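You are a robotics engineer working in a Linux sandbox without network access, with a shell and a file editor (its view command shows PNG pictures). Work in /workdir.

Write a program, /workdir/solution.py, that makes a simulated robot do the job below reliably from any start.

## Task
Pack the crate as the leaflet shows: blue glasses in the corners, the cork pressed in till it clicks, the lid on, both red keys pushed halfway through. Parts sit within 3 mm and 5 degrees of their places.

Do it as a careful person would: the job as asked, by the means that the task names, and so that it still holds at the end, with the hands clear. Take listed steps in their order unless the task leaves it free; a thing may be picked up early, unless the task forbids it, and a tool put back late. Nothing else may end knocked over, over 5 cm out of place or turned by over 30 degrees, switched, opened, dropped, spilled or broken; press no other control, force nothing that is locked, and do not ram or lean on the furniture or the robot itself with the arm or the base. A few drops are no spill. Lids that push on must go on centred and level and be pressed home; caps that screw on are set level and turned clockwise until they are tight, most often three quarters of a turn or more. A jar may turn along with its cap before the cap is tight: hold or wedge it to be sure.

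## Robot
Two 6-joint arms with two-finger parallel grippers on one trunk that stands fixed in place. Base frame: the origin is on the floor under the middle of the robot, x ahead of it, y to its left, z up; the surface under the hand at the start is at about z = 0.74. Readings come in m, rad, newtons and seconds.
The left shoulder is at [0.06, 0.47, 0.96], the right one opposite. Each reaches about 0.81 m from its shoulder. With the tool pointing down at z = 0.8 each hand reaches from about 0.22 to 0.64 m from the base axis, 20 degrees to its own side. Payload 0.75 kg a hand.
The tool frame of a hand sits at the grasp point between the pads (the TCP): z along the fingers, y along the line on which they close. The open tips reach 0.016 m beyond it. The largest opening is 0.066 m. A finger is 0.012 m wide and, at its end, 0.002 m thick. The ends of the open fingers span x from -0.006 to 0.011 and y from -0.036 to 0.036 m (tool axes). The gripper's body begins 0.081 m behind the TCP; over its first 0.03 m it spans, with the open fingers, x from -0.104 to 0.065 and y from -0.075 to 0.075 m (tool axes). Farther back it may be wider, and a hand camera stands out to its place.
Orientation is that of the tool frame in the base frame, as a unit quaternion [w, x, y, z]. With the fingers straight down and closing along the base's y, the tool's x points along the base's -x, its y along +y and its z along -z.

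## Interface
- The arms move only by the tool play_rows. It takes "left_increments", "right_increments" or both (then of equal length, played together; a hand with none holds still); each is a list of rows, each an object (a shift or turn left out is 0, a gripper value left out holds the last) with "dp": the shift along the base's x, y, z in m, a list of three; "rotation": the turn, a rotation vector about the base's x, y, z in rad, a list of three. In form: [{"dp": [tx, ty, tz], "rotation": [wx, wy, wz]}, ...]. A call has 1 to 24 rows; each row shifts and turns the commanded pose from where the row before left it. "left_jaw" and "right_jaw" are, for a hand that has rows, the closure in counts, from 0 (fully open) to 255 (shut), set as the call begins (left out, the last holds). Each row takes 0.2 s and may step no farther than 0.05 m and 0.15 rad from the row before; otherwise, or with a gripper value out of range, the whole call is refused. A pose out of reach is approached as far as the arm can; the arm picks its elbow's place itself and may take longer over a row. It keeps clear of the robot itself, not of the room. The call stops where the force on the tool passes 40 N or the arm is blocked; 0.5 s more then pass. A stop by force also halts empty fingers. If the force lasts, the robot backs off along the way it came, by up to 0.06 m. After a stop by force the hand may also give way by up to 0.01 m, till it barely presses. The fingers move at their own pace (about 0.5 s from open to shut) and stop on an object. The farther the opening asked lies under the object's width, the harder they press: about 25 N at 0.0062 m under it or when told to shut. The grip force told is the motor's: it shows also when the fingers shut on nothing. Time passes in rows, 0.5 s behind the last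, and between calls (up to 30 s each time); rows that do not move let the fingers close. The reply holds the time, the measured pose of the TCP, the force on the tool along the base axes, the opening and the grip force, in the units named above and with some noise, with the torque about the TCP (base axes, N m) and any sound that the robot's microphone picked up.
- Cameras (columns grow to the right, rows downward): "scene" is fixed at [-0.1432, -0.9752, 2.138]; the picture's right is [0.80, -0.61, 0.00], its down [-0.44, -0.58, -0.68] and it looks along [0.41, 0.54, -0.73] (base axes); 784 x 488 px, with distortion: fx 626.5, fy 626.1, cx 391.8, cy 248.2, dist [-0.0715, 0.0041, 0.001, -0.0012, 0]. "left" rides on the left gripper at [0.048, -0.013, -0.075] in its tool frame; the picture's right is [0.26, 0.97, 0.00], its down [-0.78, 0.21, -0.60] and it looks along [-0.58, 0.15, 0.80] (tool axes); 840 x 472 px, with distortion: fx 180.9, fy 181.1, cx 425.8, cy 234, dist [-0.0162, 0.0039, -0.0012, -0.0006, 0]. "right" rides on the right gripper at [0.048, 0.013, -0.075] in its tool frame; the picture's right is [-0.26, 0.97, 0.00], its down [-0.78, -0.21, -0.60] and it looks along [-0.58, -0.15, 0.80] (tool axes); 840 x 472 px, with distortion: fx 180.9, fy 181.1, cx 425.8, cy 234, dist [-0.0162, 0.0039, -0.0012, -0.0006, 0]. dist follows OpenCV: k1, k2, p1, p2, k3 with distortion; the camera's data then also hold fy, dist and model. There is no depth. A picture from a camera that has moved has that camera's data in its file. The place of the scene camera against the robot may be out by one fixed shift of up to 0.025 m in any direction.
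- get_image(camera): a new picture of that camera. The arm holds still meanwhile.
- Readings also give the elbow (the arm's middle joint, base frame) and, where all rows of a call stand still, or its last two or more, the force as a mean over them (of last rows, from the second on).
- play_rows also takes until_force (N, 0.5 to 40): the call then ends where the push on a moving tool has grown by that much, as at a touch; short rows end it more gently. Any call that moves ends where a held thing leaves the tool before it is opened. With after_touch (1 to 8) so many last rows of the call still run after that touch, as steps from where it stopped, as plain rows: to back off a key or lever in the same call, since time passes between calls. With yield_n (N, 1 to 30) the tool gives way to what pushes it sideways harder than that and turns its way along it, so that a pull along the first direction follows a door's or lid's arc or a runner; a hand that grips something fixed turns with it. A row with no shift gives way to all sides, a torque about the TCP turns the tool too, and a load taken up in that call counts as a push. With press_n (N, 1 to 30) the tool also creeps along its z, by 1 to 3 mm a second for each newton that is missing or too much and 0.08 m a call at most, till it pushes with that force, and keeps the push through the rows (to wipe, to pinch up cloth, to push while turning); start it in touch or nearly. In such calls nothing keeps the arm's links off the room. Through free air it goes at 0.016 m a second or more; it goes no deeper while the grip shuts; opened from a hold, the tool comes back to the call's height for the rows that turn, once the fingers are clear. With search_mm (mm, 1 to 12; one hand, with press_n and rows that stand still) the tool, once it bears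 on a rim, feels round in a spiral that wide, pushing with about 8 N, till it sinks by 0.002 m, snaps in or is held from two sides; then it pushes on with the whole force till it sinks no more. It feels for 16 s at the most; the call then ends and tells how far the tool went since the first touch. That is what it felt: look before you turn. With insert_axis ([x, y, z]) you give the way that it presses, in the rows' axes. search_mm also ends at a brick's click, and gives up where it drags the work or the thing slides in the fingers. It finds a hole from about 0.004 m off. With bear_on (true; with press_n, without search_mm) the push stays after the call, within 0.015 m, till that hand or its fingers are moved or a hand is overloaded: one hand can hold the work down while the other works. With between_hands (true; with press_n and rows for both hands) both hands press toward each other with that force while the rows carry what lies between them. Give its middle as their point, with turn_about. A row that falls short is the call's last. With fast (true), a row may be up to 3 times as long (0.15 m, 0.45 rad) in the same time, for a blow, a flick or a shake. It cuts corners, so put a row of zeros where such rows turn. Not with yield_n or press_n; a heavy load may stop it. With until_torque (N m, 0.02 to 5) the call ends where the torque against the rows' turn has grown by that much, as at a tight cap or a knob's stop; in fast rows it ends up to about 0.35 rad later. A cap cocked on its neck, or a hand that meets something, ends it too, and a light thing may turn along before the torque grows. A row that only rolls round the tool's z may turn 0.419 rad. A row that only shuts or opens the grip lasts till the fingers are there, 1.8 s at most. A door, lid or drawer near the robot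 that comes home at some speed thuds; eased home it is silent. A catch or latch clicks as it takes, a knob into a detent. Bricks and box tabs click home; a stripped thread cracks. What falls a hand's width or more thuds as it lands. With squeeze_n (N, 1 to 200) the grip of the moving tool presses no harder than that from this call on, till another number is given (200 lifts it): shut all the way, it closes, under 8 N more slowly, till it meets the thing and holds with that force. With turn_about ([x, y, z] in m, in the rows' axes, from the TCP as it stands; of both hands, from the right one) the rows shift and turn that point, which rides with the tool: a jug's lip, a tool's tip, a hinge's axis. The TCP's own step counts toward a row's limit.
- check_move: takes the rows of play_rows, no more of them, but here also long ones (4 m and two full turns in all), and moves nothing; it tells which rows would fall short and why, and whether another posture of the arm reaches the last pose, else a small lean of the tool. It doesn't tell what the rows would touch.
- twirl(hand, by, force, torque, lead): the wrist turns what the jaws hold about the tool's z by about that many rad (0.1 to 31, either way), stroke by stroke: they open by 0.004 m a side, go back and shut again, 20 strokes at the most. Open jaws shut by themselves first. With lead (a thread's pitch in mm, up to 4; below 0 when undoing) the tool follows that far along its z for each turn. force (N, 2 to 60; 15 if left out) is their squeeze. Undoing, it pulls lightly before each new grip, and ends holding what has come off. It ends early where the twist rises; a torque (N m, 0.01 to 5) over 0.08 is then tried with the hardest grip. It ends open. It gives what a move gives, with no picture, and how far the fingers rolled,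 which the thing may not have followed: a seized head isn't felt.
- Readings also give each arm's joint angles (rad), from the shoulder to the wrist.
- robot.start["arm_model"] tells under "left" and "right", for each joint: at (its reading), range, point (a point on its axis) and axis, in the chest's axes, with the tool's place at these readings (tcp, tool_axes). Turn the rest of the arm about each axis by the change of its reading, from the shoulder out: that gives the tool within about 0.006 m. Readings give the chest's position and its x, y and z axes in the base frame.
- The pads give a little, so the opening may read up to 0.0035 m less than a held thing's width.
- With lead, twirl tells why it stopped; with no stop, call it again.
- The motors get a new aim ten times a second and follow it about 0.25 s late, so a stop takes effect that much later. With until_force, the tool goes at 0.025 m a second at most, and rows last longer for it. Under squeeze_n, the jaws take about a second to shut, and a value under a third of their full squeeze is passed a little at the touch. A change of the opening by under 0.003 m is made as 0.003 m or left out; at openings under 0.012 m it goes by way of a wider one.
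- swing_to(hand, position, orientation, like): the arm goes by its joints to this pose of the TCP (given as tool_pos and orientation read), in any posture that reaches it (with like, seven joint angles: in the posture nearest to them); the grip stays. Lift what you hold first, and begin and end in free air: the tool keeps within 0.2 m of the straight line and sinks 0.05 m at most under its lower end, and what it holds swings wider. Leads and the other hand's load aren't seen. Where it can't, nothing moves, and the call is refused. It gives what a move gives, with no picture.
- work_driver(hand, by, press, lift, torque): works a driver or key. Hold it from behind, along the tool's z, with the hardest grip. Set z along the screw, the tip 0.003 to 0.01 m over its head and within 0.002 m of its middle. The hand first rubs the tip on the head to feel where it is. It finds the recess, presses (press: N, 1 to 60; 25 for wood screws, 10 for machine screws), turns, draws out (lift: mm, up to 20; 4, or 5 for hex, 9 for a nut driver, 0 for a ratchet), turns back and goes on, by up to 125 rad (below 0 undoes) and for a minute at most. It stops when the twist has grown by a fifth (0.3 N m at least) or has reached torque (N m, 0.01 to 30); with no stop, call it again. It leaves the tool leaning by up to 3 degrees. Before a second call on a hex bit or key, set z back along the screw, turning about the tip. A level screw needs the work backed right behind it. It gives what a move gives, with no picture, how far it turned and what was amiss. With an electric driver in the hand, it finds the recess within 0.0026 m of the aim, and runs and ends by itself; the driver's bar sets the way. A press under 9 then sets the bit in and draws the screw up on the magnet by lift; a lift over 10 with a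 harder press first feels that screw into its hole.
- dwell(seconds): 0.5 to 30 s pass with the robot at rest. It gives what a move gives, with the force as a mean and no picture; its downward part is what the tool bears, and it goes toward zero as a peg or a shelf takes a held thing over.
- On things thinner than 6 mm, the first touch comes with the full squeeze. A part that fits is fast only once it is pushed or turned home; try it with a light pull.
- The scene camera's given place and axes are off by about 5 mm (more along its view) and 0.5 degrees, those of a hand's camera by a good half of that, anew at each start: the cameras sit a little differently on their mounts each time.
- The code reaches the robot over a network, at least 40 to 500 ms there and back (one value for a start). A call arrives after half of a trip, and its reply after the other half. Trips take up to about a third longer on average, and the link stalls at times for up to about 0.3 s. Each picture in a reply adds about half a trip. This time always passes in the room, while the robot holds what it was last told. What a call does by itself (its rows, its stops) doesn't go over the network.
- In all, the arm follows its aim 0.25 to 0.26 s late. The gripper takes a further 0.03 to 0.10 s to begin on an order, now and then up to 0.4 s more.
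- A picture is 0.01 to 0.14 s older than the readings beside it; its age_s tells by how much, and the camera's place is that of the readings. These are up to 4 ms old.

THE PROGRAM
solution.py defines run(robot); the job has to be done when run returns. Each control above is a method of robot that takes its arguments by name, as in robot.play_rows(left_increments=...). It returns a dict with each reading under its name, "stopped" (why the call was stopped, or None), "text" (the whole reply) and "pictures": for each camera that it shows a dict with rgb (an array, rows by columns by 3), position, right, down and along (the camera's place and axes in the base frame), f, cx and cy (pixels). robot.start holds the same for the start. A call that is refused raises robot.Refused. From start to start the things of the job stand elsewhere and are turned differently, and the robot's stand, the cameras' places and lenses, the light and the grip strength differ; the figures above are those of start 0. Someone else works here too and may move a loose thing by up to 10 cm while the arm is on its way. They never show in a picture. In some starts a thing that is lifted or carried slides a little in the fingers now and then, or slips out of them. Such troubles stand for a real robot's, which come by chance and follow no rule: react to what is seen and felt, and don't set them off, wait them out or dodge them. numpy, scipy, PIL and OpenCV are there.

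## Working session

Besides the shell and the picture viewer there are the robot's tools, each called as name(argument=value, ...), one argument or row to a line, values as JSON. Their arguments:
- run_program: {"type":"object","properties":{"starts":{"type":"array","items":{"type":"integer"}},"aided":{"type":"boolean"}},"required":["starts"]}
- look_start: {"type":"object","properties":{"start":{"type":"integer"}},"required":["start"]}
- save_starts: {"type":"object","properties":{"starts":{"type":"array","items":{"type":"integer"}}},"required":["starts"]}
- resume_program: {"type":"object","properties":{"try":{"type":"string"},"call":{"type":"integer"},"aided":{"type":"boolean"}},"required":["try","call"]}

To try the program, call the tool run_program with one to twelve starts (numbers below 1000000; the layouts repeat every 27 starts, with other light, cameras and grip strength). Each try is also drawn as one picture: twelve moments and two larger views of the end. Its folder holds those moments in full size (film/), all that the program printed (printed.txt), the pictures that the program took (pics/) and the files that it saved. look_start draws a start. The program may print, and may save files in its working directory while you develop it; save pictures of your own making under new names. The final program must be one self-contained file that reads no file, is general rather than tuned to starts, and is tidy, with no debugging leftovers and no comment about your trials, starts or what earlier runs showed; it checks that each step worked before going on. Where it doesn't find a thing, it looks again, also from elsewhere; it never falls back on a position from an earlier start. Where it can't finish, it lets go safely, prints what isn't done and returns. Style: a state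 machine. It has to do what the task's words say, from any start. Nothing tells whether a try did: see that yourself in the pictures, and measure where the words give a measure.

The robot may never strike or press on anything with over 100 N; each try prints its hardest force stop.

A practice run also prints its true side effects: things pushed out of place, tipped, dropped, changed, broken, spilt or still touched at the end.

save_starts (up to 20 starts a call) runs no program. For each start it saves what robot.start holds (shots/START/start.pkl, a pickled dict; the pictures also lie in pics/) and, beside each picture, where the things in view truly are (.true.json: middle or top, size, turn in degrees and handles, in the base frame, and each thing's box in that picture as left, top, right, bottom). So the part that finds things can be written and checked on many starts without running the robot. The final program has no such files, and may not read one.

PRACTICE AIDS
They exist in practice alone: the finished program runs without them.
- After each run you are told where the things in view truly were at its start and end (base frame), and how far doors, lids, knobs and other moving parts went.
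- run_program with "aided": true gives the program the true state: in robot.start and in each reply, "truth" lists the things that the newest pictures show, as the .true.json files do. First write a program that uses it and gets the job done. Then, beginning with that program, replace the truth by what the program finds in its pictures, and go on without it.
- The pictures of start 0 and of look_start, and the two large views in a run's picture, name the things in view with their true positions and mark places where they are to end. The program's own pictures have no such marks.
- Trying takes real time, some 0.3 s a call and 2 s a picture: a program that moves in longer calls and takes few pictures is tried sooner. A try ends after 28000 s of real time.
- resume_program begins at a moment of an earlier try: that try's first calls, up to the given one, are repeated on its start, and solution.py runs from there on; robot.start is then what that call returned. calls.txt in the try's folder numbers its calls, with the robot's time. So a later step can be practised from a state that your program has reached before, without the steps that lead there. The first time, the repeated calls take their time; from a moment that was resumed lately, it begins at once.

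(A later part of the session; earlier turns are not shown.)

```bash
cd /workdir; cat src/a_head.py src/b_shape.py src/d_models.py
```

```text
"""Packs the crate of the cordial set as its leaflet shows."""
from collections import namedtuple
from copy import copy
from functools import cached_property, lru_cache
from itertools import product

import cv2
import numpy as np
from scipy.optimize import least_squares
from scipy.spatial import ConvexHull, cKDTree
from scipy.spatial.transform import Rotation

MM = 1e-3
DEG = np.pi / 180
TABLE = 0.74
HANDS = ("left", "right")
EX, EY, EZ = np.eye(3)


class Trouble(Exception):
    """A step did not work; the state machine decides what follows."""


# ---------------------------------------------------------------- geometry


def turn(vector):
    """Rotation matrix of a rotation vector."""
    return cv2.Rodrigues(np.asarray(vector, float))[0]


def turn_of(matrix):
    """Rotation vector of a rotation matrix."""
    return Rotation.from_matrix(matrix[:3, :3]).as_rotvec()


def frame(position=(0, 0, 0), rotation=None):
    pose = np.eye(4)
    pose[:3, 3] = position
    if rotation is not None:
        pose[:3, :3] = rotation
    return pose


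def flat(x, y, z=TABLE, yaw=0.0):
    """Pose of an upright thing."""
    return frame((x, y, z), turn(yaw * EZ))


def inverse(pose):
    back = pose[:3, :3].T
    return frame(-back @ pose[:3, 3], back)


def apply(pose, points):
    return np.asarray(points) @ pose[:3, :3].T + pose[:3, 3]


def nudge(step):
    """Pose of six numbers: a shift and a rotation vector."""
    return frame(step[:3], turn(step[3:6]))


def shifted(pose, shift):
    return frame(pose[:3, 3] + shift, pose[:3, :3])


def difference(pose, other):
    """Shift and turn, in the outer axes, that lead from `other` to `pose`."""
    return np.r_[pose[:3, 3] - other[:3, 3], turn_of(pose[:3, :3] @ other[:3, :3].T)]


def stepped(pose, step):
    """The pose after a shift and a turn about its own origin, in the outer axes."""
    return frame(pose[:3, 3] + step[:3], turn(step[3:6]) @ pose[:3, :3])


def yaw_of(pose):
    return np.arctan2(pose[1, 0], pose[0, 0])


def tilt_of(pose):
    return np.arccos(np.clip(pose[2, 2], -1, 1))


def wrap(angle, period=2 * np.pi):
    return (angle + period / 2) % period - period / 2


def unit(vector):
    return vector / np.maximum(np.linalg.norm(vector, axis=-1, keepdims=True), 1e-12)


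def size(vector):
    return float(np.linalg.norm(vector))
# ---------------------------------------------------------------- shapes


def box(xs, ys, zs):
    return np.array(list(product(xs, ys, zs)), float)


def loop(points):
    return [(a, b) for a, b in zip(points, [*points[1:], points[0]])]


def rectangle(x, y, z, centre=(0, 0)):
    return [(centre[0] + a * x, centre[1] + b * y, z) for a, b in ((1, 1), (-1, 1), (-1, -1), (1, -1))]


def circle(radius, z, count=24):
    angles = np.arange(count) * 2 * np.pi / count
    return np.c_[radius * np.cos(angles), radius * np.sin(angles), np.full(count, z)]


def stack(*loops):
    """The edges of a solid through loops with equally many corners."""
    return [edge for points in loops for edge in loop(points)] + [pair for a, b in zip(loops, loops[1:]) for pair in zip(a, b)]


class Shape:
    """A rigid thing, given in millimetres: convex solids, and the edges that show in a picture."""

    def __init__(self, solids, edges=(), opaque=True):
        self.corners = [np.array(solid, float) * MM for solid in solids]
        self.hulls = [ConvexHull(corners) for corners in self.corners]
        faces = [np.unique(hull.equations.round(7), axis=0) for hull in self.hulls]
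        most = max(len(f) for f in faces)
        self.faces = np.array([f[np.arange(most) % len(f)] for f in faces])
        self.edges = np.array(edges, float).reshape(-1, 2, 3) * MM
        self.opaque = opaque
        self.vertices = np.concatenate(self.corners)
        self.low, self.high = self.vertices.min(0), self.vertices.max(0)
        self.middle = (self.low + self.high) / 2
        self.radius = np.linalg.norm(self.vertices - self.middle, axis=1).max()

    def outline(self, eye):
        """The edges to look for from a point of view."""
        return self.edges

    def hides(self, eye, points, margin):
        """Which of the points are out of sight behind the solids, grown by the margin."""
        rays, middle = points - eye, self.middle - eye
        nearest = (rays @ middle / (rays * rays).sum(1)).clip(0, 1)
        close = np.linalg.norm(nearest[:, None] * rays - middle, axis=1) < self.radius + abs(margin)
        if close.any():
            normals, offsets = self.faces[..., :3], self.faces[..., 3]
            start = normals @ eye + offsets - margin
            slope = (rays[close] @ normals.reshape(-1, 3).T).reshape(-1, *start.shape)
            crossing = -start / np.where(np.abs(slope) < 1e-12, 1e-12, slope)
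            entry = np.where(slope < 0, crossing, 0).max(2).clip(0)
            leave = np.where(slope >= 0, crossing, 1).min(2).clip(max=1)
            close[close] = (entry < leave).any(1)
        return close

    def distance(self, points):
        """A lower bound of each point's distance from the solids; negative inside."""
        heights = (points @ self.faces[..., :3].reshape(-1, 3).T).reshape(len(points), *self.faces.shape[:2])
        return (heights + self.faces[..., 3]).max(2).min(1)

    @cached_property
    def wire(self):
        """Points every few millimetres along the creases of the solids."""
        points = [self.vertices]
        for hull in self.hulls:
            for face, (corners, beside) in enumerate(zip(hull.simplices, hull.neighbors)):
                for k, other in enumerate(beside):
                    if other > face and hull.equations[face, :3] @ hull.equations[other, :3] < 0.99:
                        a, b = hull.points[np.delete(corners, k)]
                        points.append(np.linspace(a, b, int(size(b - a) / (5 * MM)) + 2)[1:-1])
        points = np.concatenate(points)
        return points[np.unique((points / (2 * MM)).round(), axis=0, return_index=True)[1]]

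    @cached_property
    def cloud(self):
        """Points spread through the solids, and points spread round them."""
        random = np.random.default_rng(0)
        inner = random.uniform(self.low, self.high, (3000, 3))
        rim = 4 * MM + 0.15 * self.radius
        outer = random.uniform(self.low - rim, self.high + rim, (600, 3))
        return inner[self.distance(inner) < -0.5 * MM][:70], outer[self.distance(outer) > 0]


class Round(Shape):
    """A thing turned on a lathe: runs of (radius, height) that each make a convex solid, and rings."""

    def __init__(self, runs, rings, opaque=True):
        solids = [np.concatenate([circle(*point, 12) for point in run]) for run in runs]
        super().__init__(solids, [edge for ring in rings for edge in loop(circle(*ring))], opaque)
        self.flanks = np.array([pair for run in runs for pair in zip(run, run[1:])], float) * MM

    def outline(self, eye):
        radii, heights = self.flanks[..., 0], self.flanks[..., 1]
        taper = (radii[:, 1] - radii[:, 0]) / (heights[:, 1] - heights[:, 0])
        cosine = (radii[:, 0] + taper * (eye[2] - heights[:, 0])) / max(size(eye[:2]), 1e-6)
        radii = radii * (abs(cosine) < 1)[:, None]
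        sides = []
        for sign in (-1, 1):
            angle = (np.arctan2(eye[1], eye[0]) + sign * np.arccos(cosine.clip(-1, 1)))[:, None]
            sides.append(np.dstack([radii * np.cos(angle), radii * np.sin(angle), np.where(radii > 0, heights, self.middle[2])]))
        return np.concatenate([self.edges, *sides])
# ---------------------------------------------------------------- the things, in millimetres

FLOOR, WALL_TOP, POST_SHOULDER, LID_TOP, POST_TOP = 7.5, 51.0, 81.0, 89.0, 115.7
PITCH, TENON, CORK_SEAT = 55.0, 94.5, 49.2
BOARD, RAIL_TOP, RACK_SLOTS, TRAY_FLOOR = 8.0, 22.7, -11.6 + 34 * np.arange(4), 4.0


def crate_shape():
    """Origin under its middle; the posts stand on its y axis."""
    wall, chamfer, hole = WALL_TOP, POST_TOP - 4.2, 106.3
    solids = [box((-90, 90), (-90, 90), (0, FLOOR))]
    edges = stack(rectangle(90, 90, 0), rectangle(90, 90, wall)) + stack(rectangle(81, 81, FLOOR), rectangle(81, 81, wall))
    for a, b in product((-1, 1), repeat=2):
        for at in (b * PITCH / 2 - 1.9, b * PITCH / 2 + 1.9):
            edges += [((81 * a, at, 10), (81 * a, at, 46)), ((at, 81 * a, 10), (at, 81 * a, 46))]
        near, far = (30 * a, 90 * b), (30 * a, 99 * b)
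        edges += loop([(*far, 0), (*far, POST_SHOULDER), (*near, POST_SHOULDER), (*near, wall)])[:3]
        for y in (90 * b, 99 * b):
            edges += [((15 * a, y, POST_SHOULDER), (30 * a, y, POST_SHOULDER)), ((15 * a, y, POST_SHOULDER), (15 * a, y, chamfer))]
    for b in (-1, 1):
        post, top = (90 * b, 99 * b), rectangle(13, 2.5, POST_TOP, (0, TENON * b))
        solids += [box((-90, 90), (81 * b, 90 * b), (0, wall)), box((81 * b, 90 * b), (-90, 90), (0, wall)),
                   box((-30, 30), post, (0, POST_SHOULDER)), box((-15, 15), post, (0, LID_TOP)),
                   box((-15, -6.4), post, (0, chamfer)), box((6.4, 15), post, (0, chamfer)),
                   [*box((-15, 15), post, (hole, chamfer)), *top]]
        edges += loop(top) + [((-30, 99 * b, 0), (30, 99 * b, 0))]
        for y in post:
            edges += loop([(-6.4, y, LID_TOP), (6.4, y, LID_TOP), (6.4, y, hole), (-6.4, y, hole)]) + [((-15, y, chamfer), (15, y, chamfer))]
    return Shape(solids, edges)


def divider_shape(slots_up):
    """Origin under its middle; it runs along its y axis."""
    half = [(23.8, 42), (25.7, 35), (25.7, 20.5), (29.3, 20.5), (29.3, 35), (31.2, 42), (81.5, 42), (84, 35), (84, 7), (81.5, 0)]
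    profile = [(y, z if slots_up else 42 - z) for y, z in half + [(-y, z) for y, z in half[::-1]]]
    faces = [[(x, y, z) for y, z in profile] for x in (-1.5, 1.5)]
    return Shape([faces[0] + faces[1]], loop(faces[0]) + loop(faces[1]))


def rack_shape():
    """Origin under the middle of its board; the rails run along its y axis."""
    solids, edges = [box((-103.5, 103.5), (-109, 109), (0, BOARD))], stack(rectangle(103.5, 109, 0), rectangle(103.5, 109, BOARD))
    for x, b in product(RACK_SLOTS, (-1, 1)):
        solids.append(box((x + 2.4 * b, x + 8 * b), (-70, 70), (BOARD, RAIL_TOP)))
        edges += loop(rectangle(2.8, 70, RAIL_TOP, (x + 5.2 * b, 0))) + [((x + 8 * b, -70, BOARD), (x + 8 * b, 70, BOARD))]
    return Shape(solids, edges)


def lid_shape():
    """Origin under its middle; the slots lie on its y axis."""
    edges = stack(rectangle(90.2, 112.2, 0), rectangle(90.2, 112.2, 7.8)) + stack(rectangle(49.8, 8.8, 8), rectangle(49.6, 8.6, 33.6))
    for b in (-1, 1):
        edges += loop(rectangle(15.8, 5.2, 7.8, (0, TENON * b)))
    return Shape([box((-90, 90), (-112, 112), (0, 7.8)), box((-49.6, 49.6), (-8.6, 8.6), (0, 33.6))], edges)


def key_shape():
    """Origin at its middle; it runs along its y axis."""
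    loops = [[(a * x, y, b * z) for a, b in ((1, 1), (-1, 1), (-1, -1), (1, -1))]
             for x, y, z in ((4, -27, 6), (6, -20, 8), (6, 20, 8), (4, 27, 6))]
    return Shape([np.concatenate(loops)], stack(*loops))


def leaflet_shape():
    """Origin at the middle of its foot; it leans back along its x axis."""
    sheet = [(height * np.sin(0.5), y, 1 + height * np.cos(0.5)) for y, height in ((-210, 0), (210, 0), (210, 297), (-210, 297))]
    return Shape([sheet + [(145, y, z) for y in (-210, 210) for z in (0, 260)]], loop(sheet))


def joined(parts):
    """One shape of several, each with a pose."""
    return Shape([apply(pose, corners) / MM for shape, pose in parts for corners in shape.corners],
                 np.concatenate([apply(pose, shape.edges) / MM for shape, pose in parts]))


CRATE, RACK, LID, KEY, LEAFLET = crate_shape(), rack_shape(), lid_shape(), key_shape(), leaflet_shape()
TRAY = Shape([box((70 * a, 73 * a), (-140, 140), (0, 12)) for a in (-1, 1)] + [box((-73, 73), (137 * a, 140 * a), (0, 12)) for a in (-1, 1)]
             + [box((-73, 73), (-140, 140), (0, TRAY_FLOOR))])
SLOTS_UP, SLOTS_DOWN = divider_shape(True), divider_shape(False)
FLASK = Round([[(23.3, 0), (23.3, 34.5), (12.4, 46)], [(12.4, 46), (12.4, 57.2)]], [(23.3, 0), (23.3, 34.5), (12.4, 57.2), (9.4, 57.2)])
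CORKED = Round([[(23.3, 0), (23.3, 34.5), (12.4, 46)], [(12.4, 46), (12.4, 69.2)]], [(23.3, 0), (23.3, 34.5), (12.4, 57.2), (12.4, 69.2)])
CORK = Round([[(8, 0), (8.8, 8)], [(12.4, 8), (12.4, 20)]], [(8, 0), (12.4, 8), (12.4, 20)])
GLASS = Round([[(18, 0), (21.2, 70)]], [(21.2, 70), (18.9, 70), (15, 7.8), (18, 0)], opaque=False)

FINGER_POINTS = np.array([
    (10.8, -0.3, 14.8), (-1.1, -0.4, 15.1), (-23.7, 5.7, -48.4), (8.5, 1.8, 14.7), (19.3, 24.2, -38.4), (2.3, 1.5, -2.5),
    (-16.6, 6.6, -56.0), (10.4, 5.6, -43.8), (15.0, 7.1, -56.0), (18.8, 7.8, -59.0), (18.8, 7.8, -70.4), (19.2, 25.9, -59.1),
    (19.0, 26.1, -70.4), (-18.1, 7.1, -60.0), (-18.1, 7.0, -70.5), (12.0, 7.6, -62.3), (0.2, 7.4, -62.3), (-11.4, 7.2, -62.3)])
KNUCKLE = np.array([(24 + 6.5 * np.cos(a), y, -52.5 + 7 * np.sin(a)) for a in np.arange(10) * np.pi / 5 for y in (7, 26.5)])
BLADE = np.array([*box((-1.5, 11), (0, 2), (15.5,)), (21.5, 5, -38), (21.5, 25, -38), (-26, 6, -50), *box((-32,), (9, 26), (-52,)),
                  *box((-22, 21), (8, 26), (-72,))])
PAD = np.array([5, 0, 12]) * MM
HAND_BODY = Shape([box((-24, 18), (-76, 76), (-98, -70)), box((-42, 31), (-25, 25), (-145, -90)), box((18, 66), (-24, 24), (-94, -71)),
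                   [*box((-112, -42), (-23, 23), (-140,)), (-112, 23, -100), (-112, -23, -100), *box((-100, -58), (-23, 23), (-94,))],
                   box((-36, 36), (-36, 36), (-225, -145))])


def both_fingers(points, opening):
    """The points of the finger on the +y side, and their mirror image, at an opening in metres."""
    points = np.asarray(points, float) + (0, opening / MM / 2, 0)
    return [points, points * (1, -1, 1)]


def finger_marks(points=FINGER_POINTS):
    """The fingers' edges and screw holes that their own camera sees."""
    edges = [points[[a, b]] for a, b in ((0, 1), (1, 2), (3, 4), (5, 6), (5, 7), (6, 8), (9, 10), (11, 12), (13, 14))]
    return edges + [edge for centre in points[15:] for edge in loop(centre + circle(1.15, 0, 6)[:, [0, 2, 1]])]


@lru_cache(maxsize=None)
def fingers(millimetres):
    """Both fingers at an opening, as solids."""
    return Shape(both_fingers(BLADE, millimetres * MM) + both_fingers(KNUCKLE, millimetres * MM))


def marked_fingers(opening, points=FINGER_POINTS):
    """Both fingers at an opening, with the marks by which the camera's mounting is measured."""
    solids = both_fingers(KNUCKLE * (0.95, 1, 1), opening) + both_fingers(box((-17, 19), (8.6, 25), (-70, -60)), opening)
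    return Shape(solids, np.concatenate(both_fingers(finger_marks(points), opening)))
```

```bash
cd /workdir; cat src/c_view.py
```

```text
# ---------------------------------------------------------------- pictures


Tint = namedtuple("Tint", "hue width saturation value")


class Picture:
    """Colours, and the fields that are worked out from them."""

    def __init__(self, colour):
        self.colour = colour
        self._fields = {}

    def sample(self, pixels, image=None):
        """Colours at an array of rows by columns of pixels."""
        pixels = pixels.astype(np.float32)
        image = self.colour if image is None else image
        return cv2.remap(image, pixels[..., 0], pixels[..., 1], cv2.INTER_LINEAR, borderMode=cv2.BORDER_REPLICATE)

    def stain(self, tint):
        """How much each pixel has a tint, from 0 to 1."""
        if tint not in self._fields:
            if "hsv" not in self._fields:
                self._fields["hsv"] = cv2.cvtColor(self.colour, cv2.COLOR_RGB2HSV)
            hue, saturation, value = np.moveaxis(self._fields["hsv"], 2, 0)
            match = np.minimum.reduce([(tint.width - abs(wrap(hue - tint.hue, 360))) / (0.4 * tint.width),
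                                       (saturation - tint.saturation) / 0.12, (value - tint.value) / 0.04])
            self._fields[tint] = (match + 0.5).clip(0, 1).astype(np.float32)
        return self._fields[tint]

    def grain(self, blur):
        """The direction of the picture's edges as a doubled angle, blurred."""
        if 0 not in self._fields:
            level = self.colour.mean(2, keepdims=True) + 0.12
            dx = cv2.Sobel(self.colour, -1, 1, 0, scale=1 / 8) / level
            dy = cv2.Sobel(self.colour, -1, 0, 1, scale=1 / 8) / level
            xx, yy, xy = (dx * dx).sum(2), (dy * dy).sum(2), (dx * dy).sum(2)
            self._fields[0] = np.dstack([xx - yy, 2 * xy]) / (xx + yy + 0.05**2)[..., None]
        if blur not in self._fields:
            self._fields[blur] = cv2.GaussianBlur(self._fields[0], (0, 0), blur) * max(1.0, 0.8 * blur)
        return self._fields[blur]


class View(Picture):
    """A picture with its lens. `pose` is the camera's place, as well as it is known."""

    def __init__(self, data):
        self.rgb = np.asarray(data["rgb"])
        self.focal = np.array([data["f"], data.get("fy", data["f"])], float)
        self.centre = np.array([data["cx"], data["cy"]], float)
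        self.lens = np.array(data.get("dist", np.zeros(5)), float)
        u, _, v = np.linalg.svd(np.array([data["right"], data["down"], data["along"]], float).T)
        self.pose = frame(data["position"], u @ v)
        self.limits = np.array(self.rgb.shape[1::-1]) - 1
        self.screens = []
        super().__init__(self._balanced())

    def _balanced(self):
        """The picture scaled so that the room's grey is neutral and 0.5 bright."""
        colour = self.rgb.astype(np.float32)
        few = colour[::6, ::6].reshape(-1, 3)
        grey = np.ones(3)
        for spread in (0.3, 0.2, 0.12):
            scaled = few / grey * grey.mean()
            top = scaled.max(1) + 1
            plain = scaled[top - scaled.min(1) < spread * top]
            if len(plain) > 50:
                light = plain.sum(1)
                low, high = np.percentile(light, (60, 90))
                grey = plain[(light >= low) & (light <= high)].mean(0) * grey / grey.mean()
        return cv2.GaussianBlur(colour * (0.5 / grey).astype(np.float32), (0, 0), 0.6)

    def project(self, points):
        """Pixels of points given in the camera's axes."""
        depth = np.maximum(points[..., 2], 1e-4)
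        x, y = (points[..., 0] / depth).clip(-4, 4), (points[..., 1] / depth).clip(-4, 4)
        k1, k2, p1, p2, k3 = self.lens.tolist()
        r2 = x * x + y * y
        radial = 1 + r2 * (k1 + r2 * (k2 + r2 * k3))
        u = x * radial + 2 * p1 * x * y + p2 * (r2 + 2 * x * x)
        v = y * radial + p1 * (r2 + 2 * y * y) + 2 * p2 * x * y
        return np.stack([u * float(self.focal[0]) + float(self.centre[0]), v * float(self.focal[1]) + float(self.centre[1])], -1)

    def pixels(self, points):
        """Pixels of points given in the room's axes."""
        return self.project(apply(inverse(self.pose), points))

    def rays(self, pixels):
        """Lines of sight in the camera's axes."""
        matrix = np.array([[self.focal[0], 0, self.centre[0]], [0, self.focal[1], self.centre[1]], [0, 0, 1]])
        pixels = np.asarray(pixels, float).reshape(-1, 1, 2)
        plain = cv2.undistortPointsIter(pixels, matrix, self.lens, None, None, (3, 30, 1e-8))[:, 0]
        return np.c_[plain, np.ones(len(plain))]

    def on_level(self, pixels, height):
        """Where lines of sight meet a level plane."""
        rays = self.rays(pixels) @ self.pose[:3, :3].T
        return self.pose[:3, 3] + rays * (height - self.pose[2, 3]) / np.minimum(rays[:, 2:], -1e-6)

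    def shows(self, points, others=()):
        """Which points, in the camera's axes, lie in the picture and not behind the hands or other shapes."""
        pixels = self.project(points)
        good = (points[:, 2] > 0.01) & (pixels >= 3).all(1) & (pixels <= self.limits - 3).all(1)
        for shapes, margin in ((self.screens, 1.2 * MM), (others, -0.25 * MM)):
            for shape, pose in shapes:
                back = inverse(pose)
                good[good] = ~shape.hides(back[:3, 3], apply(back, points[good]), margin)
        return good


class Trace:
    """Points along the visible edges of a shape in one view, and the picture's edges near them."""

    def __init__(self, view, shape, seen, others=(), spacing=5.0):
        """`seen` is the shape's pose in the camera's axes; `others` are shapes with such poses."""
        self.view, self.shape = view, shape
        eye = inverse(seen)[:3, 3]
        edges = shape.outline(eye)
        lengths = np.linalg.norm(edges[:, 1] - edges[:, 0], axis=1)
        ranges = np.linalg.norm(edges.mean(1) - eye, axis=1)
        counts = np.clip(np.round(lengths / ranges * view.focal[0] / spacing), lengths > 0, 40).astype(int)
        index = np.repeat(np.arange(len(edges)), counts)
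        share = np.concatenate([(np.arange(n) + 0.5) / n for n in counts])
        points = edges[index, 0] + share[:, None] * (edges[index, 1] - edges[index, 0])
        good = view.shows(apply(seen, points), others)
        if shape.opaque:
            good[good] = ~shape.hides(eye, points[good], -0.25 * MM)
        self.index, self.share, self.points = index[good], share[good], points[good]
        self.ahead = self.points + 0.5 * MM * unit(edges[self.index, 1] - edges[self.index, 0])
        self.count = len(self.points)

    def locate(self, seen):
        self.origin = self.view.project(apply(seen, self.points))
        self.tangent = unit(self.view.project(apply(seen, self.ahead)) - self.origin)
        self.normal = self.tangent[:, ::-1] * (1, -1)

    def scores(self, poses, blur):
        """How well the picture's edges run along the points, for many poses at once."""
        pixels = self.view.project(spread_out(poses, np.r_[self.points, self.ahead]))
        origin = pixels[:, :self.count]
        along = unit(pixels[:, self.count:] - origin)
        grain = self.view.sample(origin, self.view.grain(blur))
        match = grain[..., 0] * (along[..., 1] ** 2 - along[..., 0] ** 2) - grain[..., 1] * 2 * along[..., 0] * along[..., 1]
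        return (match.clip(-0.2, 0.8) * ((origin > 0) & (origin < self.view.limits)).all(2)).mean(1)

    def search(self, seen, reach):
        """Finds the steps of colour that lie across each point, within reach."""
        self.locate(seen)
        offsets = np.arange(-reach - 1.5, reach + 1.6, 0.5)
        line = self.origin[:, None] + offsets[:, None] * self.normal[:, None]
        profile = sum(self.view.sample(line + k * self.tangent[:, None]) for k in (-1.5, -0.5, 0.5, 1.5)) / 4
        slope = np.linalg.norm(profile[:, 2:] - profile[:, :-2], axis=2)
        before, here, after = slope[:, :-2], slope[:, 1:-1], slope[:, 2:]
        strength = here / (profile[:, 2:-2].mean(2) + 0.12)
        strength = np.where((here >= before) & (here > after), strength**2 / (strength**2 + 0.07**2), 0)
        spots = offsets[2:-2] + 0.25 * (before - after) / np.minimum(before - 2 * here + after, -1e-9)
        best = np.argsort(-strength, axis=1)[:, :6]
        self.spots = np.take_along_axis(spots, best, 1).clip(-reach - 1, reach + 1)
        self.strength = np.take_along_axis(strength, best, 1)
        self.strength[self.strength < 0.08] = 0
        self.weight = np.ones(self.count)
        for a, b in cKDTree(self.origin).query_pairs(3.5):
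            gap = abs((self.origin[a] - self.origin[b]) @ self.normal[a])
            if self.index[a] != self.index[b] and 0.4 < gap < 2.2 and abs(self.tangent[a] @ self.tangent[b]) > 0.9:
                self.weight[[a, b]] = 0.15

    def offsets(self, seen):
        return ((self.view.project(apply(seen, self.points)) - self.origin) * self.normal).sum(1)

    def pull(self, offsets, width):
        """For each point, how far the likely step lies from it, and how sure that is."""
        gaps = self.spots - offsets[:, None]
        odds = self.strength * np.exp(-0.5 * (gaps / width) ** 2)
        total = odds.sum(1)
        return (odds * gaps).sum(1) / (total + 1e-9), self.weight * total / (total + 0.15)


class Patch:
    """Points that should have a shape's tint in one view, and points round it that should not."""

    def __init__(self, view, shape, tint, seen, others=()):
        self.view, self.image = view, view.stain(tint)
        inner, outer = shape.cloud
        eye = inverse(seen)[:3, 3]
        outer = outer[~shape.hides(eye, eye + 3 * (outer - eye), 0.006 * size(eye))][:70]
        self.inner, self.outer = (points[view.shows(apply(seen, points), others)] for points in (inner, outer))
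        self.share = len(self.inner) / len(inner)

    def means(self, poses):
        """The mean tint inside and outside, for many poses at once."""
        return [self.view.sample(self.view.project(spread_out(poses, points)), self.image).mean(1)
                if len(points) > 3 else np.zeros(len(poses)) for points in (self.inner, self.outer)]


def spread_out(poses, points):
    """The points under each of many poses."""
    return (points @ poses[:, :3, :3].transpose(0, 2, 1) + poses[:, None, :3, 3]).astype(np.float32)


def hunt(sights, spread, tint=None, count=500):
    """Searches for the six numbers x at which shapes best match pictures; gives a few, best first.

    A sight is (view, shape, outer, inner, others): the shape's pose in the camera's axes is outer x inner.
    """
    random = np.random.default_rng(count)
    traces = [(Trace(view, shape, outer @ inner, others, 9.0), outer, inner) for view, shape, outer, inner, others in sights]
    traces = [entry for entry in traces if entry[0].count >= 3]
    patches = [(Patch(view, shape, tint, outer @ inner, others), outer, inner) for view, shape, outer, inner, others in sights if tint]
    steps = random.normal(size=(2 * count, 6)) * spread
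    steps[0] = 0
    for blur, shrink, colour in ((4, 0.35, 0.6), (2.5, 0.17, 0.4), (1.6, 0.08, 0.3), (1.1, 0, 0.2)):
        moves = np.tile(np.eye(4), (len(steps), 1, 1))
        moves[:, :3, :3], moves[:, :3, 3] = Rotation.from_rotvec(steps[:, 3:]).as_matrix(), steps[:, :3]
        score = -0.002 * ((steps / spread) ** 2).sum(1)
        for trace, outer, inner in traces:
            score += trace.scores(outer @ moves @ inner, blur) * trace.count / sum(t.count for t, _, _ in traces)
        for patch, outer, inner in patches:
            inside, outside = patch.means(outer @ moves @ inner)
            score += colour * (inside - 0.7 * outside) * patch.share / (sum(p.share for p, _, _ in patches) + 1e-6)
        best = steps[np.argsort(-score)[:count // 20]]
        steps = np.r_[best, best[random.integers(len(best), size=count)] + random.normal(size=(count, 6)) * spread * shrink]
    return best


class Fit:
    """Fits numbers, each with a prior spread about zero, so that shapes lie on a picture's edges.

    `scene(x)` lists (view, shape, pose in that camera's axes, other shapes that may hide it).
    """

    def __init__(self, scene, spread, start=None):
        self.scene, self.spread = scene, np.array(spread, float)
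        self.x = np.zeros(len(self.spread)) if start is None else np.array(start, float)
        self.support, self.count, self.supports = 0.0, 0, []
        self.covariance = np.diag(self.spread**2)

    def refine(self, reaches=(6, 3)):
        for reach in reaches:
            parts = self.scene(self.x)
            traces = [Trace(view, shape, seen, others) for view, shape, seen, others in parts]
            used = [k for k, trace in enumerate(traces) if trace.count >= 3]
            if not used:
                self.support, self.count, self.supports, self.traces = 0.0, 0, [0.0] * len(parts), traces
                return self
            for k in used:
                traces[k].search(parts[k][2], reach)

            def offsets(x):
                now = self.scene(x)
                return [traces[k].offsets(now[k][2]) for k in used]

            base = np.concatenate(offsets(self.x))
            slopes = np.array([(np.concatenate(offsets(self.x + step)) - base) * 100 for step in np.diag(self.spread) / 100]).T
            for width in np.geomspace(max(reach / 2, 0.8), max(reach / 8, 0.6), 7):
                pulls = [traces[k].pull(offset, width) for k, offset in zip(used, offsets(self.x))]
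                gaps, weights = (np.concatenate(part) for part in zip(*pulls))
                weighted = slopes.T * weights / (1.5 * width) ** 2
                normal = weighted @ slopes + np.eye(len(self.x))
                self.x = self.x + self.spread * np.linalg.solve(normal, weighted @ gaps - self.x / self.spread)
        self.covariance = np.linalg.inv(normal) * np.outer(self.spread, self.spread)
        self.supports = [0.0] * len(parts)
        for k, (_, weight) in zip(used, pulls):
            self.supports[k] = weight.sum() / traces[k].weight.sum()
        self.traces, self.count = traces, len(weights)
        self.support = weights.sum() / sum(traces[k].weight.sum() for k in used)
        return self
```

```bash
cd /workdir; cat src/e_arm.py src/f_calib.py
```

```text
# ---------------------------------------------------------------- arms

UPPER_ARM, ELBOW_OFFSET, FOREARM, WRIST = 0.30594, 0.1974, 0.3, 0.1997
JOINT_LOW = np.array([-3.0, -1.7, 0.3, -2.6, 0.15, -2.9])
JOINT_HIGH = np.array([3.0, 1.17, 3.0, 2.6, 2.1, 2.9])
TURNABOUT = np.array([1, 1, 3, 2, 2, 2]) * MM
STIFFNESS = np.array([240, 240, 200, 140, 140, 100])
FULL_OPENING = 0.066
FLICK = np.array([0, 0, 0, 0, 0, 0.017])  # more than the dead band of the robot's own solver, which then solves anew


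def about_z(angle):
    c, s = np.cos(angle), np.sin(angle)
    return np.array([[c, -s, 0], [s, c, 0], [0, 0, 1]])


def about_y(angle):
    c, s = np.cos(angle), np.sin(angle)
    return np.array([[c, 0, s], [0, 1, 0], [-s, 0, c]])


def pointing(heading, lean=0.0, roll=0.0):
    """Tool axes: fingers down, leaning towards the heading, then rolled about themselves."""
    return about_z(heading) @ about_y(np.pi - lean) @ about_z(roll)


class Arm:
    """One arm. It takes and gives true poses; the motors' readings and soft joints stay inside."""

    def __init__(self, robot, hand):
        self.robot, self.hand = robot, hand
        self.side = 1 if hand == "left" else -1
        self.shoulder = np.array([0.06, 0.47 * self.side, 0.96])
        self.signs = np.array([-1, 1, 1, -1, 1, -1]) if hand == "left" else np.ones(6)
        self.errors = np.zeros(9)
        axes = np.array([[0.256 * self.side, 0.96666, 0], [-0.7759, 0.20527 * self.side, -0.5965], [-0.5765, 0.1531 * self.side, 0.8026]])
        self.mount = frame((0.048, -0.013 * self.side, -0.075), turn(turn_of(axes.T)))
        self.learnt = np.zeros((2, 6))
        self.slack = np.zeros(6)
        self.aim = self.view = None
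        self.heard = ""
        self._read(robot.start)
        self.told_mount = inverse(self._forward(self.joints)) @ View(robot.start["pictures"][hand]).pose

    # -- kinematics

    def _forward(self, joints):
        waist = about_z(joints[0])
        forearm = waist @ about_y(joints[1] + joints[2])
        axes = forearm @ about_z(joints[3]) @ about_y(joints[4]) @ about_z(joints[5])
        upper = waist @ about_y(joints[1] + ELBOW_OFFSET)[:, 2]
        return frame(self.shoulder + UPPER_ARM * upper + FOREARM * forearm[:, 2] + WRIST * axes[:, 2], axes)

    def _jacobian(self, joints, point=(0, 0, 0)):
        here = self._forward(joints) @ frame(point)
        return np.array([difference(self._forward(joints + step) @ frame(point), here) for step in np.eye(6) * 1e-5]).T / 1e-5

    def pose_at(self, joints, errors=None):
        """The tool's true pose at these readings; `errors` are joint offsets and the stand's shift."""
        errors = self.errors if errors is None else errors
        return shifted(self._forward(joints + errors[:6]), errors[6:])

    @property
    def pose(self):
        return self.pose_at(self.joints)

    def stretch(self, pose):
        """Distance from the shoulder to the wrist."""
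        return size(pose[:3, 3] - WRIST * pose[:3, 2] - self.shoulder - self.errors[6:])

    def solve(self, pose, reach=0.603):
        """The readings at which the tool truly has this pose, or None."""
        wrist = pose[:3, 3] - WRIST * pose[:3, 2] - self.shoulder - self.errors[6:]
        span = size(wrist)
        if not 0.12 < span < reach:
            return None
        waist, slope = np.arctan2(wrist[1], wrist[0]), np.arccos(wrist[2] / span)
        upper = slope - np.arccos((UPPER_ARM**2 + span**2 - FOREARM**2) / (2 * UPPER_ARM * span)) - ELBOW_OFFSET
        fore = slope + np.arccos((FOREARM**2 + span**2 - UPPER_ARM**2) / (2 * FOREARM * span))
        rest = (about_z(waist) @ about_y(fore)).T @ pose[:3, :3]
        angles = np.arctan2(rest[1, 2], rest[0, 2]), np.arccos(np.clip(rest[2, 2], -1, 1)), np.arctan2(rest[2, 1], -rest[2, 0])
        joints = np.array([waist, upper, fore - upper, *angles]) - self.errors[:6]
        return joints if (joints > JOINT_LOW).all() and (joints < JOINT_HIGH).all() else None

    def strain(self, pose):
        """How awkward a pose is: 0 for an easy one, infinite for one out of reach."""
        joints, stretch = self.solve(pose, 0.6), self.stretch(pose)
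        if joints is None or stretch < 0.27 or joints[4] < 0.25:
            return np.inf
        excess = [(stretch - 0.56) / 0.025, (0.38 - stretch) / 0.05, (0.9 - joints[4]) / 0.4, (abs(joints[5]) - 1.6) / 1.0]
        return (np.clip(excess, 0, None) ** 2).sum()

    def heading(self, point):
        return np.arctan2(point[1] - self.shoulder[1], point[0] - self.shoulder[0])

    # -- soft joints

    def _read(self, reply):
        joints = np.delete(reply[self.hand + "_joint angles"], 2) * self.signs
        miss = reply[self.hand + "_tool_pos"] - self._forward(joints)[:3, 3]
        self.joints = joints + np.linalg.pinv(self._jacobian(joints)[:3], 0.05) @ miss
        self.opening = reply[self.hand + "_grip_width"]
        self.force = np.array(reply[self.hand + "_force"])
        self.heard += str(reply.get("heard") or "")
        self.reply = reply

    def _lag(self, joints, slack):
        """How far the aim must lead each joint; `slack` is -1 or 1 for a joint that moves that way."""
        forearm = FOREARM * np.sin(joints[1] + joints[2])
        wrist = UPPER_ARM * np.sin(joints[1] + ELBOW_OFFSET) + forearm
        back = np.array([-2.7, -3.6 - 85 * wrist, -6.6 - 25 * forearm, -2.5, -5, -3]) * MM + self.learnt[0]
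        ahead = np.array([2.9, 8 - 25 * wrist, 1, 2.3, 1, 3.2]) * MM + self.learnt[1]
        return (back + ahead) / 2 + slack * (ahead - back) / 2

    def _send(self, aims, **options):
        """Plays the aims as rows, split where one would be too long."""
        rows = []
        for aim in aims:
            step = difference(self._forward(aim), self._forward(self.aim))
            count = int(max(size(step[:3]) / 0.049, size(step[3:]) / 0.147)) + 1
            rows += [{"dp": (step[:3] / count).tolist(), "rotation": (step[3:] / count).tolist()}] * count
            self.aim = aim
        for first in range(0, len(rows), 24):
            self._read(self.robot.play_rows(**{self.hand + "_increments": rows[first:first + 24]}, **options))
            if self.reply["stopped"]:
                self.slack = np.zeros(6)
                self.aim = self.joints + self._lag(self.joints, self.slack)
                raise Trouble(f"the {self.hand} arm was stopped: {self.reply['stopped']}")

    def follow(self, path, free=True):
        """Goes along a list of readings, leading each joint by its lag."""
        before, aims, travel = self.joints, [], np.zeros(6)
        extra = self.aim - before - self._lag(before, self.slack)
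        for joints in path:
            step = joints - before
            travel = np.where(step * travel < 0, 0, travel) + step
            slack = (self.slack + step / TURNABOUT).clip(-1, 1)
            if not aims and abs(slack - self.slack)[1] > 0.7:
                aims += [before + self._lag(before, 0.85 * slack) + extra] * 2
            extra = extra * np.exp(-abs(step) / 0.04)
            self.slack, before = slack, joints
            aims.append(joints + self._lag(joints, slack) + extra)
        self._send(aims + aims[-1:])
        self.short = size(difference(self.pose_at(path[-1]), self.pose)[:3])
        if self.short > 0.025:
            self.swing(self.joints)
            raise Trouble(f"the {self.hand} arm fell short")
        if free and abs(travel[1]) > 0.05:
            self.learnt[int(travel[1] > 0), 1] += 0.4 * np.clip(path[-1][1] - self.joints[1], -0.02, 0.02)

    def line(self, pose, pace=0.015, free=True):
        """Moves the tool straight to a pose, by `pace` a row."""
        here = self.pose
        step = difference(pose, here)
        count = int(max(size(step[:3]) / pace, size(step[3:]) / (5 * pace))) + 1
        path = [self.solve(stepped(here, step * (k + 1) / count), 0.6055) for k in range(count)]
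        if any(joints is None for joints in path):
            raise Trouble(f"the {self.hand} arm cannot go straight there")
        self.follow(path, free)

    def sweep(self, start, goal):
        """Readings on the way between two sets of them, eased at both ends."""
        step = difference(self.pose_at(goal), self.pose_at(start))
        count = int(max(size(step[:3]) / 0.028, size(step[3:]) / 0.1, size(goal - start) / 0.13)) + 2
        share = np.arange(1, count + 1) / count
        return list(start + np.outer(share - np.sin(2 * np.pi * share) / 14, goal - start))

    def creep(self, pose, point, across=0.9 * MM, lever=0.03):
        """Comes down onto a pose in small steps, while the wrist takes out the sideways miss at a point of the tool."""
        scale = np.array([1, 1, 0.1])
        for _ in range(11):
            miss = difference(pose @ frame(point), self.pose @ frame(point))
            if miss[2] > -1.2 * MM and size(miss[:2]) + lever * abs(miss[5]) < across:
                break
            slopes = self._jacobian(self.joints + self.errors[:6], point)
            onward = np.r_[miss[:2] * (size(miss[:2]) > 3 * MM), np.clip(miss[2] + 0.8 * MM, -2.5 * MM, 0), 0, 0, 0]
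            step = np.linalg.solve(slopes.T @ slopes + 0.02**2 * np.eye(6), slopes.T @ onward)
            wrist, wanted = slopes[[0, 1, 5], 3:] * scale[:, None], (miss - onward)[[0, 1, 5]] * scale
            step[3:] += 0.6 * np.linalg.solve(wrist.T @ wrist + 0.03**2 * np.eye(3), wrist.T @ wanted).clip(-0.02, 0.02)
            aim = self.aim + step
            self._send([aim - FLICK, aim, aim])
            across += 0.05 * MM

    def press(self, force, point):
        """Bears straight down at a point of the tool for a moment."""
        rest = self.aim
        give = -force * self._jacobian(self.joints + self.errors[:6], point)[2] / STIFFNESS
        self._send([rest + give * share for share in (*np.arange(1, 9) / 8, 1, 1, 1, 0.6, 0.3, 0, 0)])

    def swing(self, joints):
        """Lets the robot swing the arm through free air, which also makes its aim known."""
        aim = joints + self._lag(joints, 0)
        pose, like = self._forward(aim), np.insert(aim * self.signs, 2, 0)
        quaternion = np.roll(Rotation.from_matrix(pose[:3, :3]).as_quat(), 1)
        self._read(self.robot.swing_to(hand=self.hand, position=pose[:3, 3].tolist(), orientation=quaternion.tolist(), like=like.tolist()))
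        self.aim, self.slack = aim, np.zeros(6)

    def jaws(self, opening):
        counts = int(np.clip(round(255 * (1 - opening / FULL_OPENING)), 0, 255))
        self._send([self.aim] * 4, **{self.hand + "_jaw": counts})

    def grips(self, width):
        return -4 * MM < self.opening - width < 3.5 * MM

    # -- camera

    def look(self):
        view = View(self.robot.get_image(camera=self.hand)["pictures"][self.hand])
        crept = difference(view.pose @ inverse(self.told_mount), self._forward(self.joints))
        self.joints = self.joints + np.linalg.pinv(self._jacobian(self.joints), 0.01) @ crept
        self.view = self.place_view(view, self.joints, self.opening)
        return view

    def place_view(self, view, joints, opening):
        """Gives a view its camera's pose, as far as the arm's errors are known by now."""
        view.arm, view.joints, view.opening = self, joints, opening
        view.pose = self.pose_at(joints) @ self.mount
        view.screens = [(fingers(round(opening / MM)), inverse(self.mount))]
        return view
# ---------------------------------------------------------------- calibration

Sighting = namedtuple("Sighting", "arm joints seen root landmark")


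def refit(sights, spread, starts, reaches=(6, 3, 2.5)):
    """The best edge fit of a hunt's sights from several starting points."""
    def scene(x):
        return [(view, shape, outer @ nudge(x) @ inner, others) for view, shape, outer, inner, others in sights]
    fits = [Fit(scene, spread, start).refine(reaches[:-1]) for start in starts]
    return max(fits, key=lambda fit: fit.support).refine(reaches[-1:])


def measure_mount(arm, views):
    """Finds where the camera truly sits on the gripper, from the fingers in its pictures."""
    shape = marked_fingers(arm.opening)
    for view in views:
        view.screens = []
    sights = [(view, shape, inverse(arm.mount), np.eye(4), ()) for view in views]
    spread = np.r_[[3 * MM] * 3, [0.25 * DEG] * 3]
    fit = refit(sights, spread, hunt(sights, spread)[[0, 4, 12]])
    if fit.support > 0.45:
        lopsided = np.array([0.25 * MM, -0.35 * MM * arm.side, 0, -0.05 * DEG * arm.side, -0.2 * DEG, 0])
        arm.mount = nudge(lopsided) @ inverse(nudge(fit.x)) @ arm.mount
    return fit


class Calibration:
    """Finds both arms' joint offsets from their pictures of things that stand level and still."""

    SPREAD = np.r_[np.array([1, 1, 1, 4, 4, 4]) * DEG, [10 * MM] * 3]

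    def __init__(self, arms):
        self.arms, self.sightings, self.landmarks = arms, [], []

    def locate(self, view, shape, pose, spread, tint=None, others=()):
        """A sighting's numbers: the shape's pose in the camera's axes, and the root of its weight."""
        pivot = inverse(view.arm.mount)
        sights = [(view, shape, pivot, inverse(view.pose @ pivot) @ pose, others)]
        fit = refit(sights, 2 * spread + np.r_[[4 * MM] * 3, [2 * DEG] * 3], hunt(sights, spread, tint)[[0, 8]])
        floor = np.diag(np.r_[[0.4 * MM] * 3, [0.1 * DEG] * 3] ** 2)
        root = np.linalg.cholesky(np.linalg.inv(fit.covariance + floor)).T
        return nudge(fit.x) @ sights[0][3], root, fit

    def add(self, view, seen, root):
        """Enters a sighting of the newest landmark."""
        self.sightings.append(Sighting(view.arm, view.joints, seen, root, len(self.landmarks) - 1))
        self.solve()

    def solve(self):
        arms = list(self.arms)

        def places(x):
            return [stepped(pose, [*step[:2], 0, 0, 0, step[2]]) for pose, step in zip(self.landmarks, x[18:].reshape(-1, 3))]

        def misses(x):
            poses = places(x)
            errors = {arm: x[9 * k:9 * k + 9] for k, arm in enumerate(arms)}
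            gaps = [s.root @ difference(inverse(s.arm.pose_at(s.joints, errors[s.arm])) @ poses[s.landmark] @ inverse(s.seen), np.eye(4))
                    for s in self.sightings]
            return np.r_[np.ravel(gaps), x[:18] / np.tile(self.SPREAD, 2), x[18:]]

        start = np.r_[arms[0].errors, arms[1].errors, np.zeros(3 * len(self.landmarks))]
        result = least_squares(misses, start, x_scale=0.01, loss="soft_l1", f_scale=2.0, max_nfev=15)
        self.landmarks = places(result.x)
        for k, arm in enumerate(arms):
            arm.errors = result.x[9 * k:9 * k + 9]
```

```bash
cd /workdir; cat src/g_world.py
```

```text
# ---------------------------------------------------------------- what stands on the table

WOOD, BROWN = Tint(29, 14, 0.27, 0.12), Tint(19, 18, 0.14, 0.08)
RED, GREEN, BLUE, ORANGE = Tint(3, 11, 0.38, 0.15), Tint(130, 22, 0.3, 0.1), Tint(228, 22, 0.35, 0.15), Tint(21, 14, 0.5, 0.3)


class Kind:
    """A sort of thing. `period` is the turn after which it looks the same, 0 if round; `rests` are its ways to lie."""

    def __init__(self, name, shape, tint, period, rests=(), wobble=0.7 * DEG, tight=False, square=False):
        self.name, self.shape, self.tint, self.period, self.wobble, self.tight = name, shape, tint, period, wobble, tight
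        self.quarters = [flat(0, 0, 0, yaw) for yaw in np.arange(0, period - 1e-6 if square else 1, np.pi / 2)]
        self.rests = [frame(rotation=turn(vector)) for vector in ((0, 0, 0), *rests)]
        for rest in self.rests:
            rest[:3, 3] = -apply(rest, shape.middle) * (1, 1, 0) - apply(rest, shape.vertices)[:, 2].min() * EZ


class Kinds:
    crate = Kind("crate", CRATE, WOOD, np.pi, square=True)
    rack = Kind("rack", RACK, WOOD, 2 * np.pi, square=True)
    tray = Kind("tray", TRAY, None, np.pi)
    leaflet = Kind("leaflet", LEAFLET, None, 2 * np.pi)
    slots_up = Kind("divider with its slots up", SLOTS_UP, None, np.pi, tight=True)
    slots_down = Kind("divider with its slots down", SLOTS_DOWN, None, np.pi, tight=True)
    flask = Kind("flask", FLASK, GREEN, 0, wobble=8 * DEG)
    corked = Kind("corked flask", CORKED, GREEN, 0, wobble=4 * DEG)
    cork = Kind("cork", CORK, BROWN, 0, wobble=4 * DEG)
    blue = Kind("blue glass", GLASS, BLUE, 0)
    orange = Kind("orange glass", GLASS, ORANGE, 0)
    lid = Kind("lid", LID, WOOD, np.pi, tight=True, square=True)
    key = Kind("key", KEY, RED, np.pi, [(0, np.pi / 2, 0)], 7 * DEG)


class Thing:
    """One thing, at a pose relative to what carries it: an arm, another thing or the room."""

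    def __init__(self, kind, local, parent=None):
        self.kind, self.shape, self.local, self.parent = kind, kind.shape, local, parent
        self.grasp = None  # how it was last taken
        self.place = None  # the place in the crate that it fills

    @property
    def pose(self):
        return self.local if self.parent is None else self.parent.pose @ self.local

    @property
    def middle(self):
        return apply(self.pose, self.shape.middle)

    def put(self, pose, parent=None):
        self.local, self.parent = pose if parent is None else inverse(parent.pose) @ pose, parent


def in_view(view, things):
    """Things as shapes with poses in a camera's axes."""
    back = inverse(view.pose)
    return [(thing.shape, back @ thing.pose) for thing in things]


Match = namedtuple("Match", "pose support tint count view")


def merit(match):
    return match.support * min(match.tint + 0.3, 1)


class Chart(Picture):
    """The table seen from straight above, pieced together from views."""

    CELL, CORNER, CELLS = 3 * MM, np.array([0.15, -0.66]), (250, 440)

    def __init__(self, views, level=TABLE + 16 * MM):
        self.places = self.CORNER + self.CELL * np.moveaxis(np.indices(self.CELLS), 0, -1)
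        points = np.dstack([self.places, np.full(self.CELLS, level)]).reshape(-1, 3)
        colour, total = np.full((len(points), 3), 5e-7), np.full(len(points), 1e-6)
        for view in views:
            seen = apply(inverse(view.pose), points)
            weight = ((view.pose[2, 3] - level) / (seen * seen).sum(1)) ** 4
            good = weight > 0.5
            good[good] = view.shows(seen[good])
            colour += (weight * good)[:, None] * view.sample(view.project(seen).reshape(*self.CELLS, 2)).reshape(-1, 3)
            total += weight * good
        super().__init__((colour / total[:, None]).reshape(*self.CELLS, 3).astype(np.float32))

    def footprint(self, points, middle, cells):
        """The outline of points, filled, in a picture whose corner lies at `middle` less half its size."""
        image = np.zeros(cells, np.uint8)
        corners = ((points[:, :2] - middle) / self.CELL + np.array(cells) // 2)[:, ::-1]
        cv2.fillConvexPoly(image, cv2.convexHull((corners * 16).round().astype(np.int32)), 255, cv2.LINE_AA, 4)
        return image.astype(np.float32) / 255

    def seeds(self, kind, rest, taken, count):
        """Poses at which the chart has the kind's tint and outline, away from the taken things."""
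        period = kind.period or 2 * np.pi * (rest[2, 2] < 0.9)
        yaws = np.arange(0, period + 1e-9 * (period == 0), 10 * DEG)
        free = np.ones(self.CELLS, np.float32)
        for thing in taken:
            free *= 1 - self.footprint(apply(thing.pose, thing.shape.vertices), self.places[self.CELLS[0] // 2, self.CELLS[1] // 2], self.CELLS)
        stain, grain, scores = self.stain(kind.tint) * free, self.grain(0.7) * free[..., None], []
        for yaw in yaws:
            inner = self.footprint(apply(flat(0, 0, 0, yaw) @ rest, kind.shape.vertices), 0, [2 * int(kind.shape.radius / self.CELL) + 13] * 2)
            outer = cv2.dilate(inner, np.ones((9, 9))) - cv2.dilate(inner, np.ones((3, 3)))
            rim = Picture(np.dstack([inner] * 3)).grain(0.7)
            rim = rim / np.linalg.norm(rim, axis=2).sum()
            scores.append(cv2.filter2D(stain, -1, inner / inner.sum() - 0.6 * outer / outer.sum())
                          + sum(cv2.filter2D(grain[..., k], -1, 1.5 * rim[..., k]) for k in range(2)))
        scores, seeds = np.array(scores), []
        while len(seeds) < count and scores.max() > 0.3:
            k, row, column = np.unravel_index(scores.argmax(), scores.shape)
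            seeds.append(flat(*self.places[row, column], yaw=yaws[k]) @ rest)
            near = np.linalg.norm(self.places - self.places[row, column], axis=2) < 0.8 * kind.shape.radius
            scores[:, near] = 0
        return seeds


class World:
    """The things that have been found."""

    def __init__(self):
        self.things = []

    def all(self, *kinds):
        return [thing for thing in self.things if thing.kind in kinds]

    def one(self, kind):
        return next(iter(self.all(kind)), None)

    def add(self, kind, pose, parent=None):
        self.things.append(Thing(kind, pose, parent))
        return self.things[-1]

    def apart_from(self, *things):
        return [thing for thing in self.things if thing not in things]

    def load(self, arm):
        return next((thing for thing in self.things if thing.parent is arm), None)

    def under(self, point):
        """The rack, if a point lies over its board."""
        return next((rack for rack in self.all(Kinds.rack) if (abs(apply(inverse(rack.pose), point)[:2]) < RACK.high[:2]).all()), None)

    def whole(self, thing, without=None):
        """A thing and those that sit tightly in it, and a kind for what they make together."""
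        group = [thing] + [other for other in self.things if other.parent is thing and other.kind.tight and other is not without]
        kind = copy(thing.kind)
        if group[1:]:
            kind.shape = joined([(thing.shape, np.eye(4))] + [(other.shape, other.local) for other in group[1:]])
        return group, kind

    def match(self, kind, pose, views, spread, others, most=4):
        """Fits a thing near a pose to the views that show it best."""
        centre = frame(apply(pose, kind.shape.middle))
        sights = []
        for view in views:
            back, around = inverse(view.pose), in_view(view, others)
            share = view.shows(apply(back @ pose, kind.shape.cloud[0]), around).mean()
            if share > 0.15:
                sights.append((share / size(centre[:3, 3] - view.pose[:3, 3]) ** 2, (view, kind.shape, back @ centre, inverse(centre) @ pose, around)))
        sights = [sight for _, sight in sorted(sights, key=lambda entry: -entry[0])[:most]]
        if not sights:
            return Match(pose, 0.0, 0.0, 0, None)
        fit = refit(sights, 1.5 * spread, hunt(sights, spread, kind.tint, 300)[[0, 6]], (4, 2.5, 2))
        pose = centre @ nudge(fit.x) @ inverse(centre) @ pose
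        tint = 1.0
        if kind.tint:
            patches = [(Patch(view, shape, kind.tint, outer @ nudge(fit.x) @ inner, around), outer @ nudge(fit.x) @ inner) for view, shape, outer, inner, around in sights]
            tint = np.average([patch.means(seen[None])[0][0] for patch, seen in patches], weights=[patch.share + 1e-6 for patch, _ in patches])
        return Match(pose, fit.support, tint, fit.count, sights[0][0])

    def candidates(self, kind, chart, views, count, others, rough=False):
        """Matches of a kind apart from other things, best first. Rough views are not yet calibrated, and are used singly."""
        big = kind.shape.radius > 0.04
        taken = [thing for thing in others if (big or thing.kind not in (Kinds.rack, Kinds.tray)) and not isinstance(thing.parent, Arm)]
        spread = np.array([7 * MM, 7 * MM, 2.5 * MM, kind.wobble, kind.wobble, 6 * DEG if kind.period else 0.1 * DEG])
        spread += rough * np.array([2 * MM, 2 * MM, 5 * MM, 2.5 * DEG, 2.5 * DEG, 0])
        most, matches = 1 if rough else 4, []
        for rest in kind.rests:
            for seed in chart.seeds(kind, rest, taken, count):
                seed[2, 3] += TRAY_FLOOR * MM * (kind.shape is GLASS) + BOARD * MM * (not big and bool(self.under(seed[:3, 3])))
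                matches += [self.match(kind, seed @ quarter, views, spread, others, most) for quarter in kind.quarters]
        if matches and kind.quarters[1:]:
            best = max(matches, key=merit)
            matches += [self.match(kind, best.pose @ quarter, views, spread / 2, others, most) for quarter in kind.quarters]
        return sorted(matches, key=merit, reverse=True)
```

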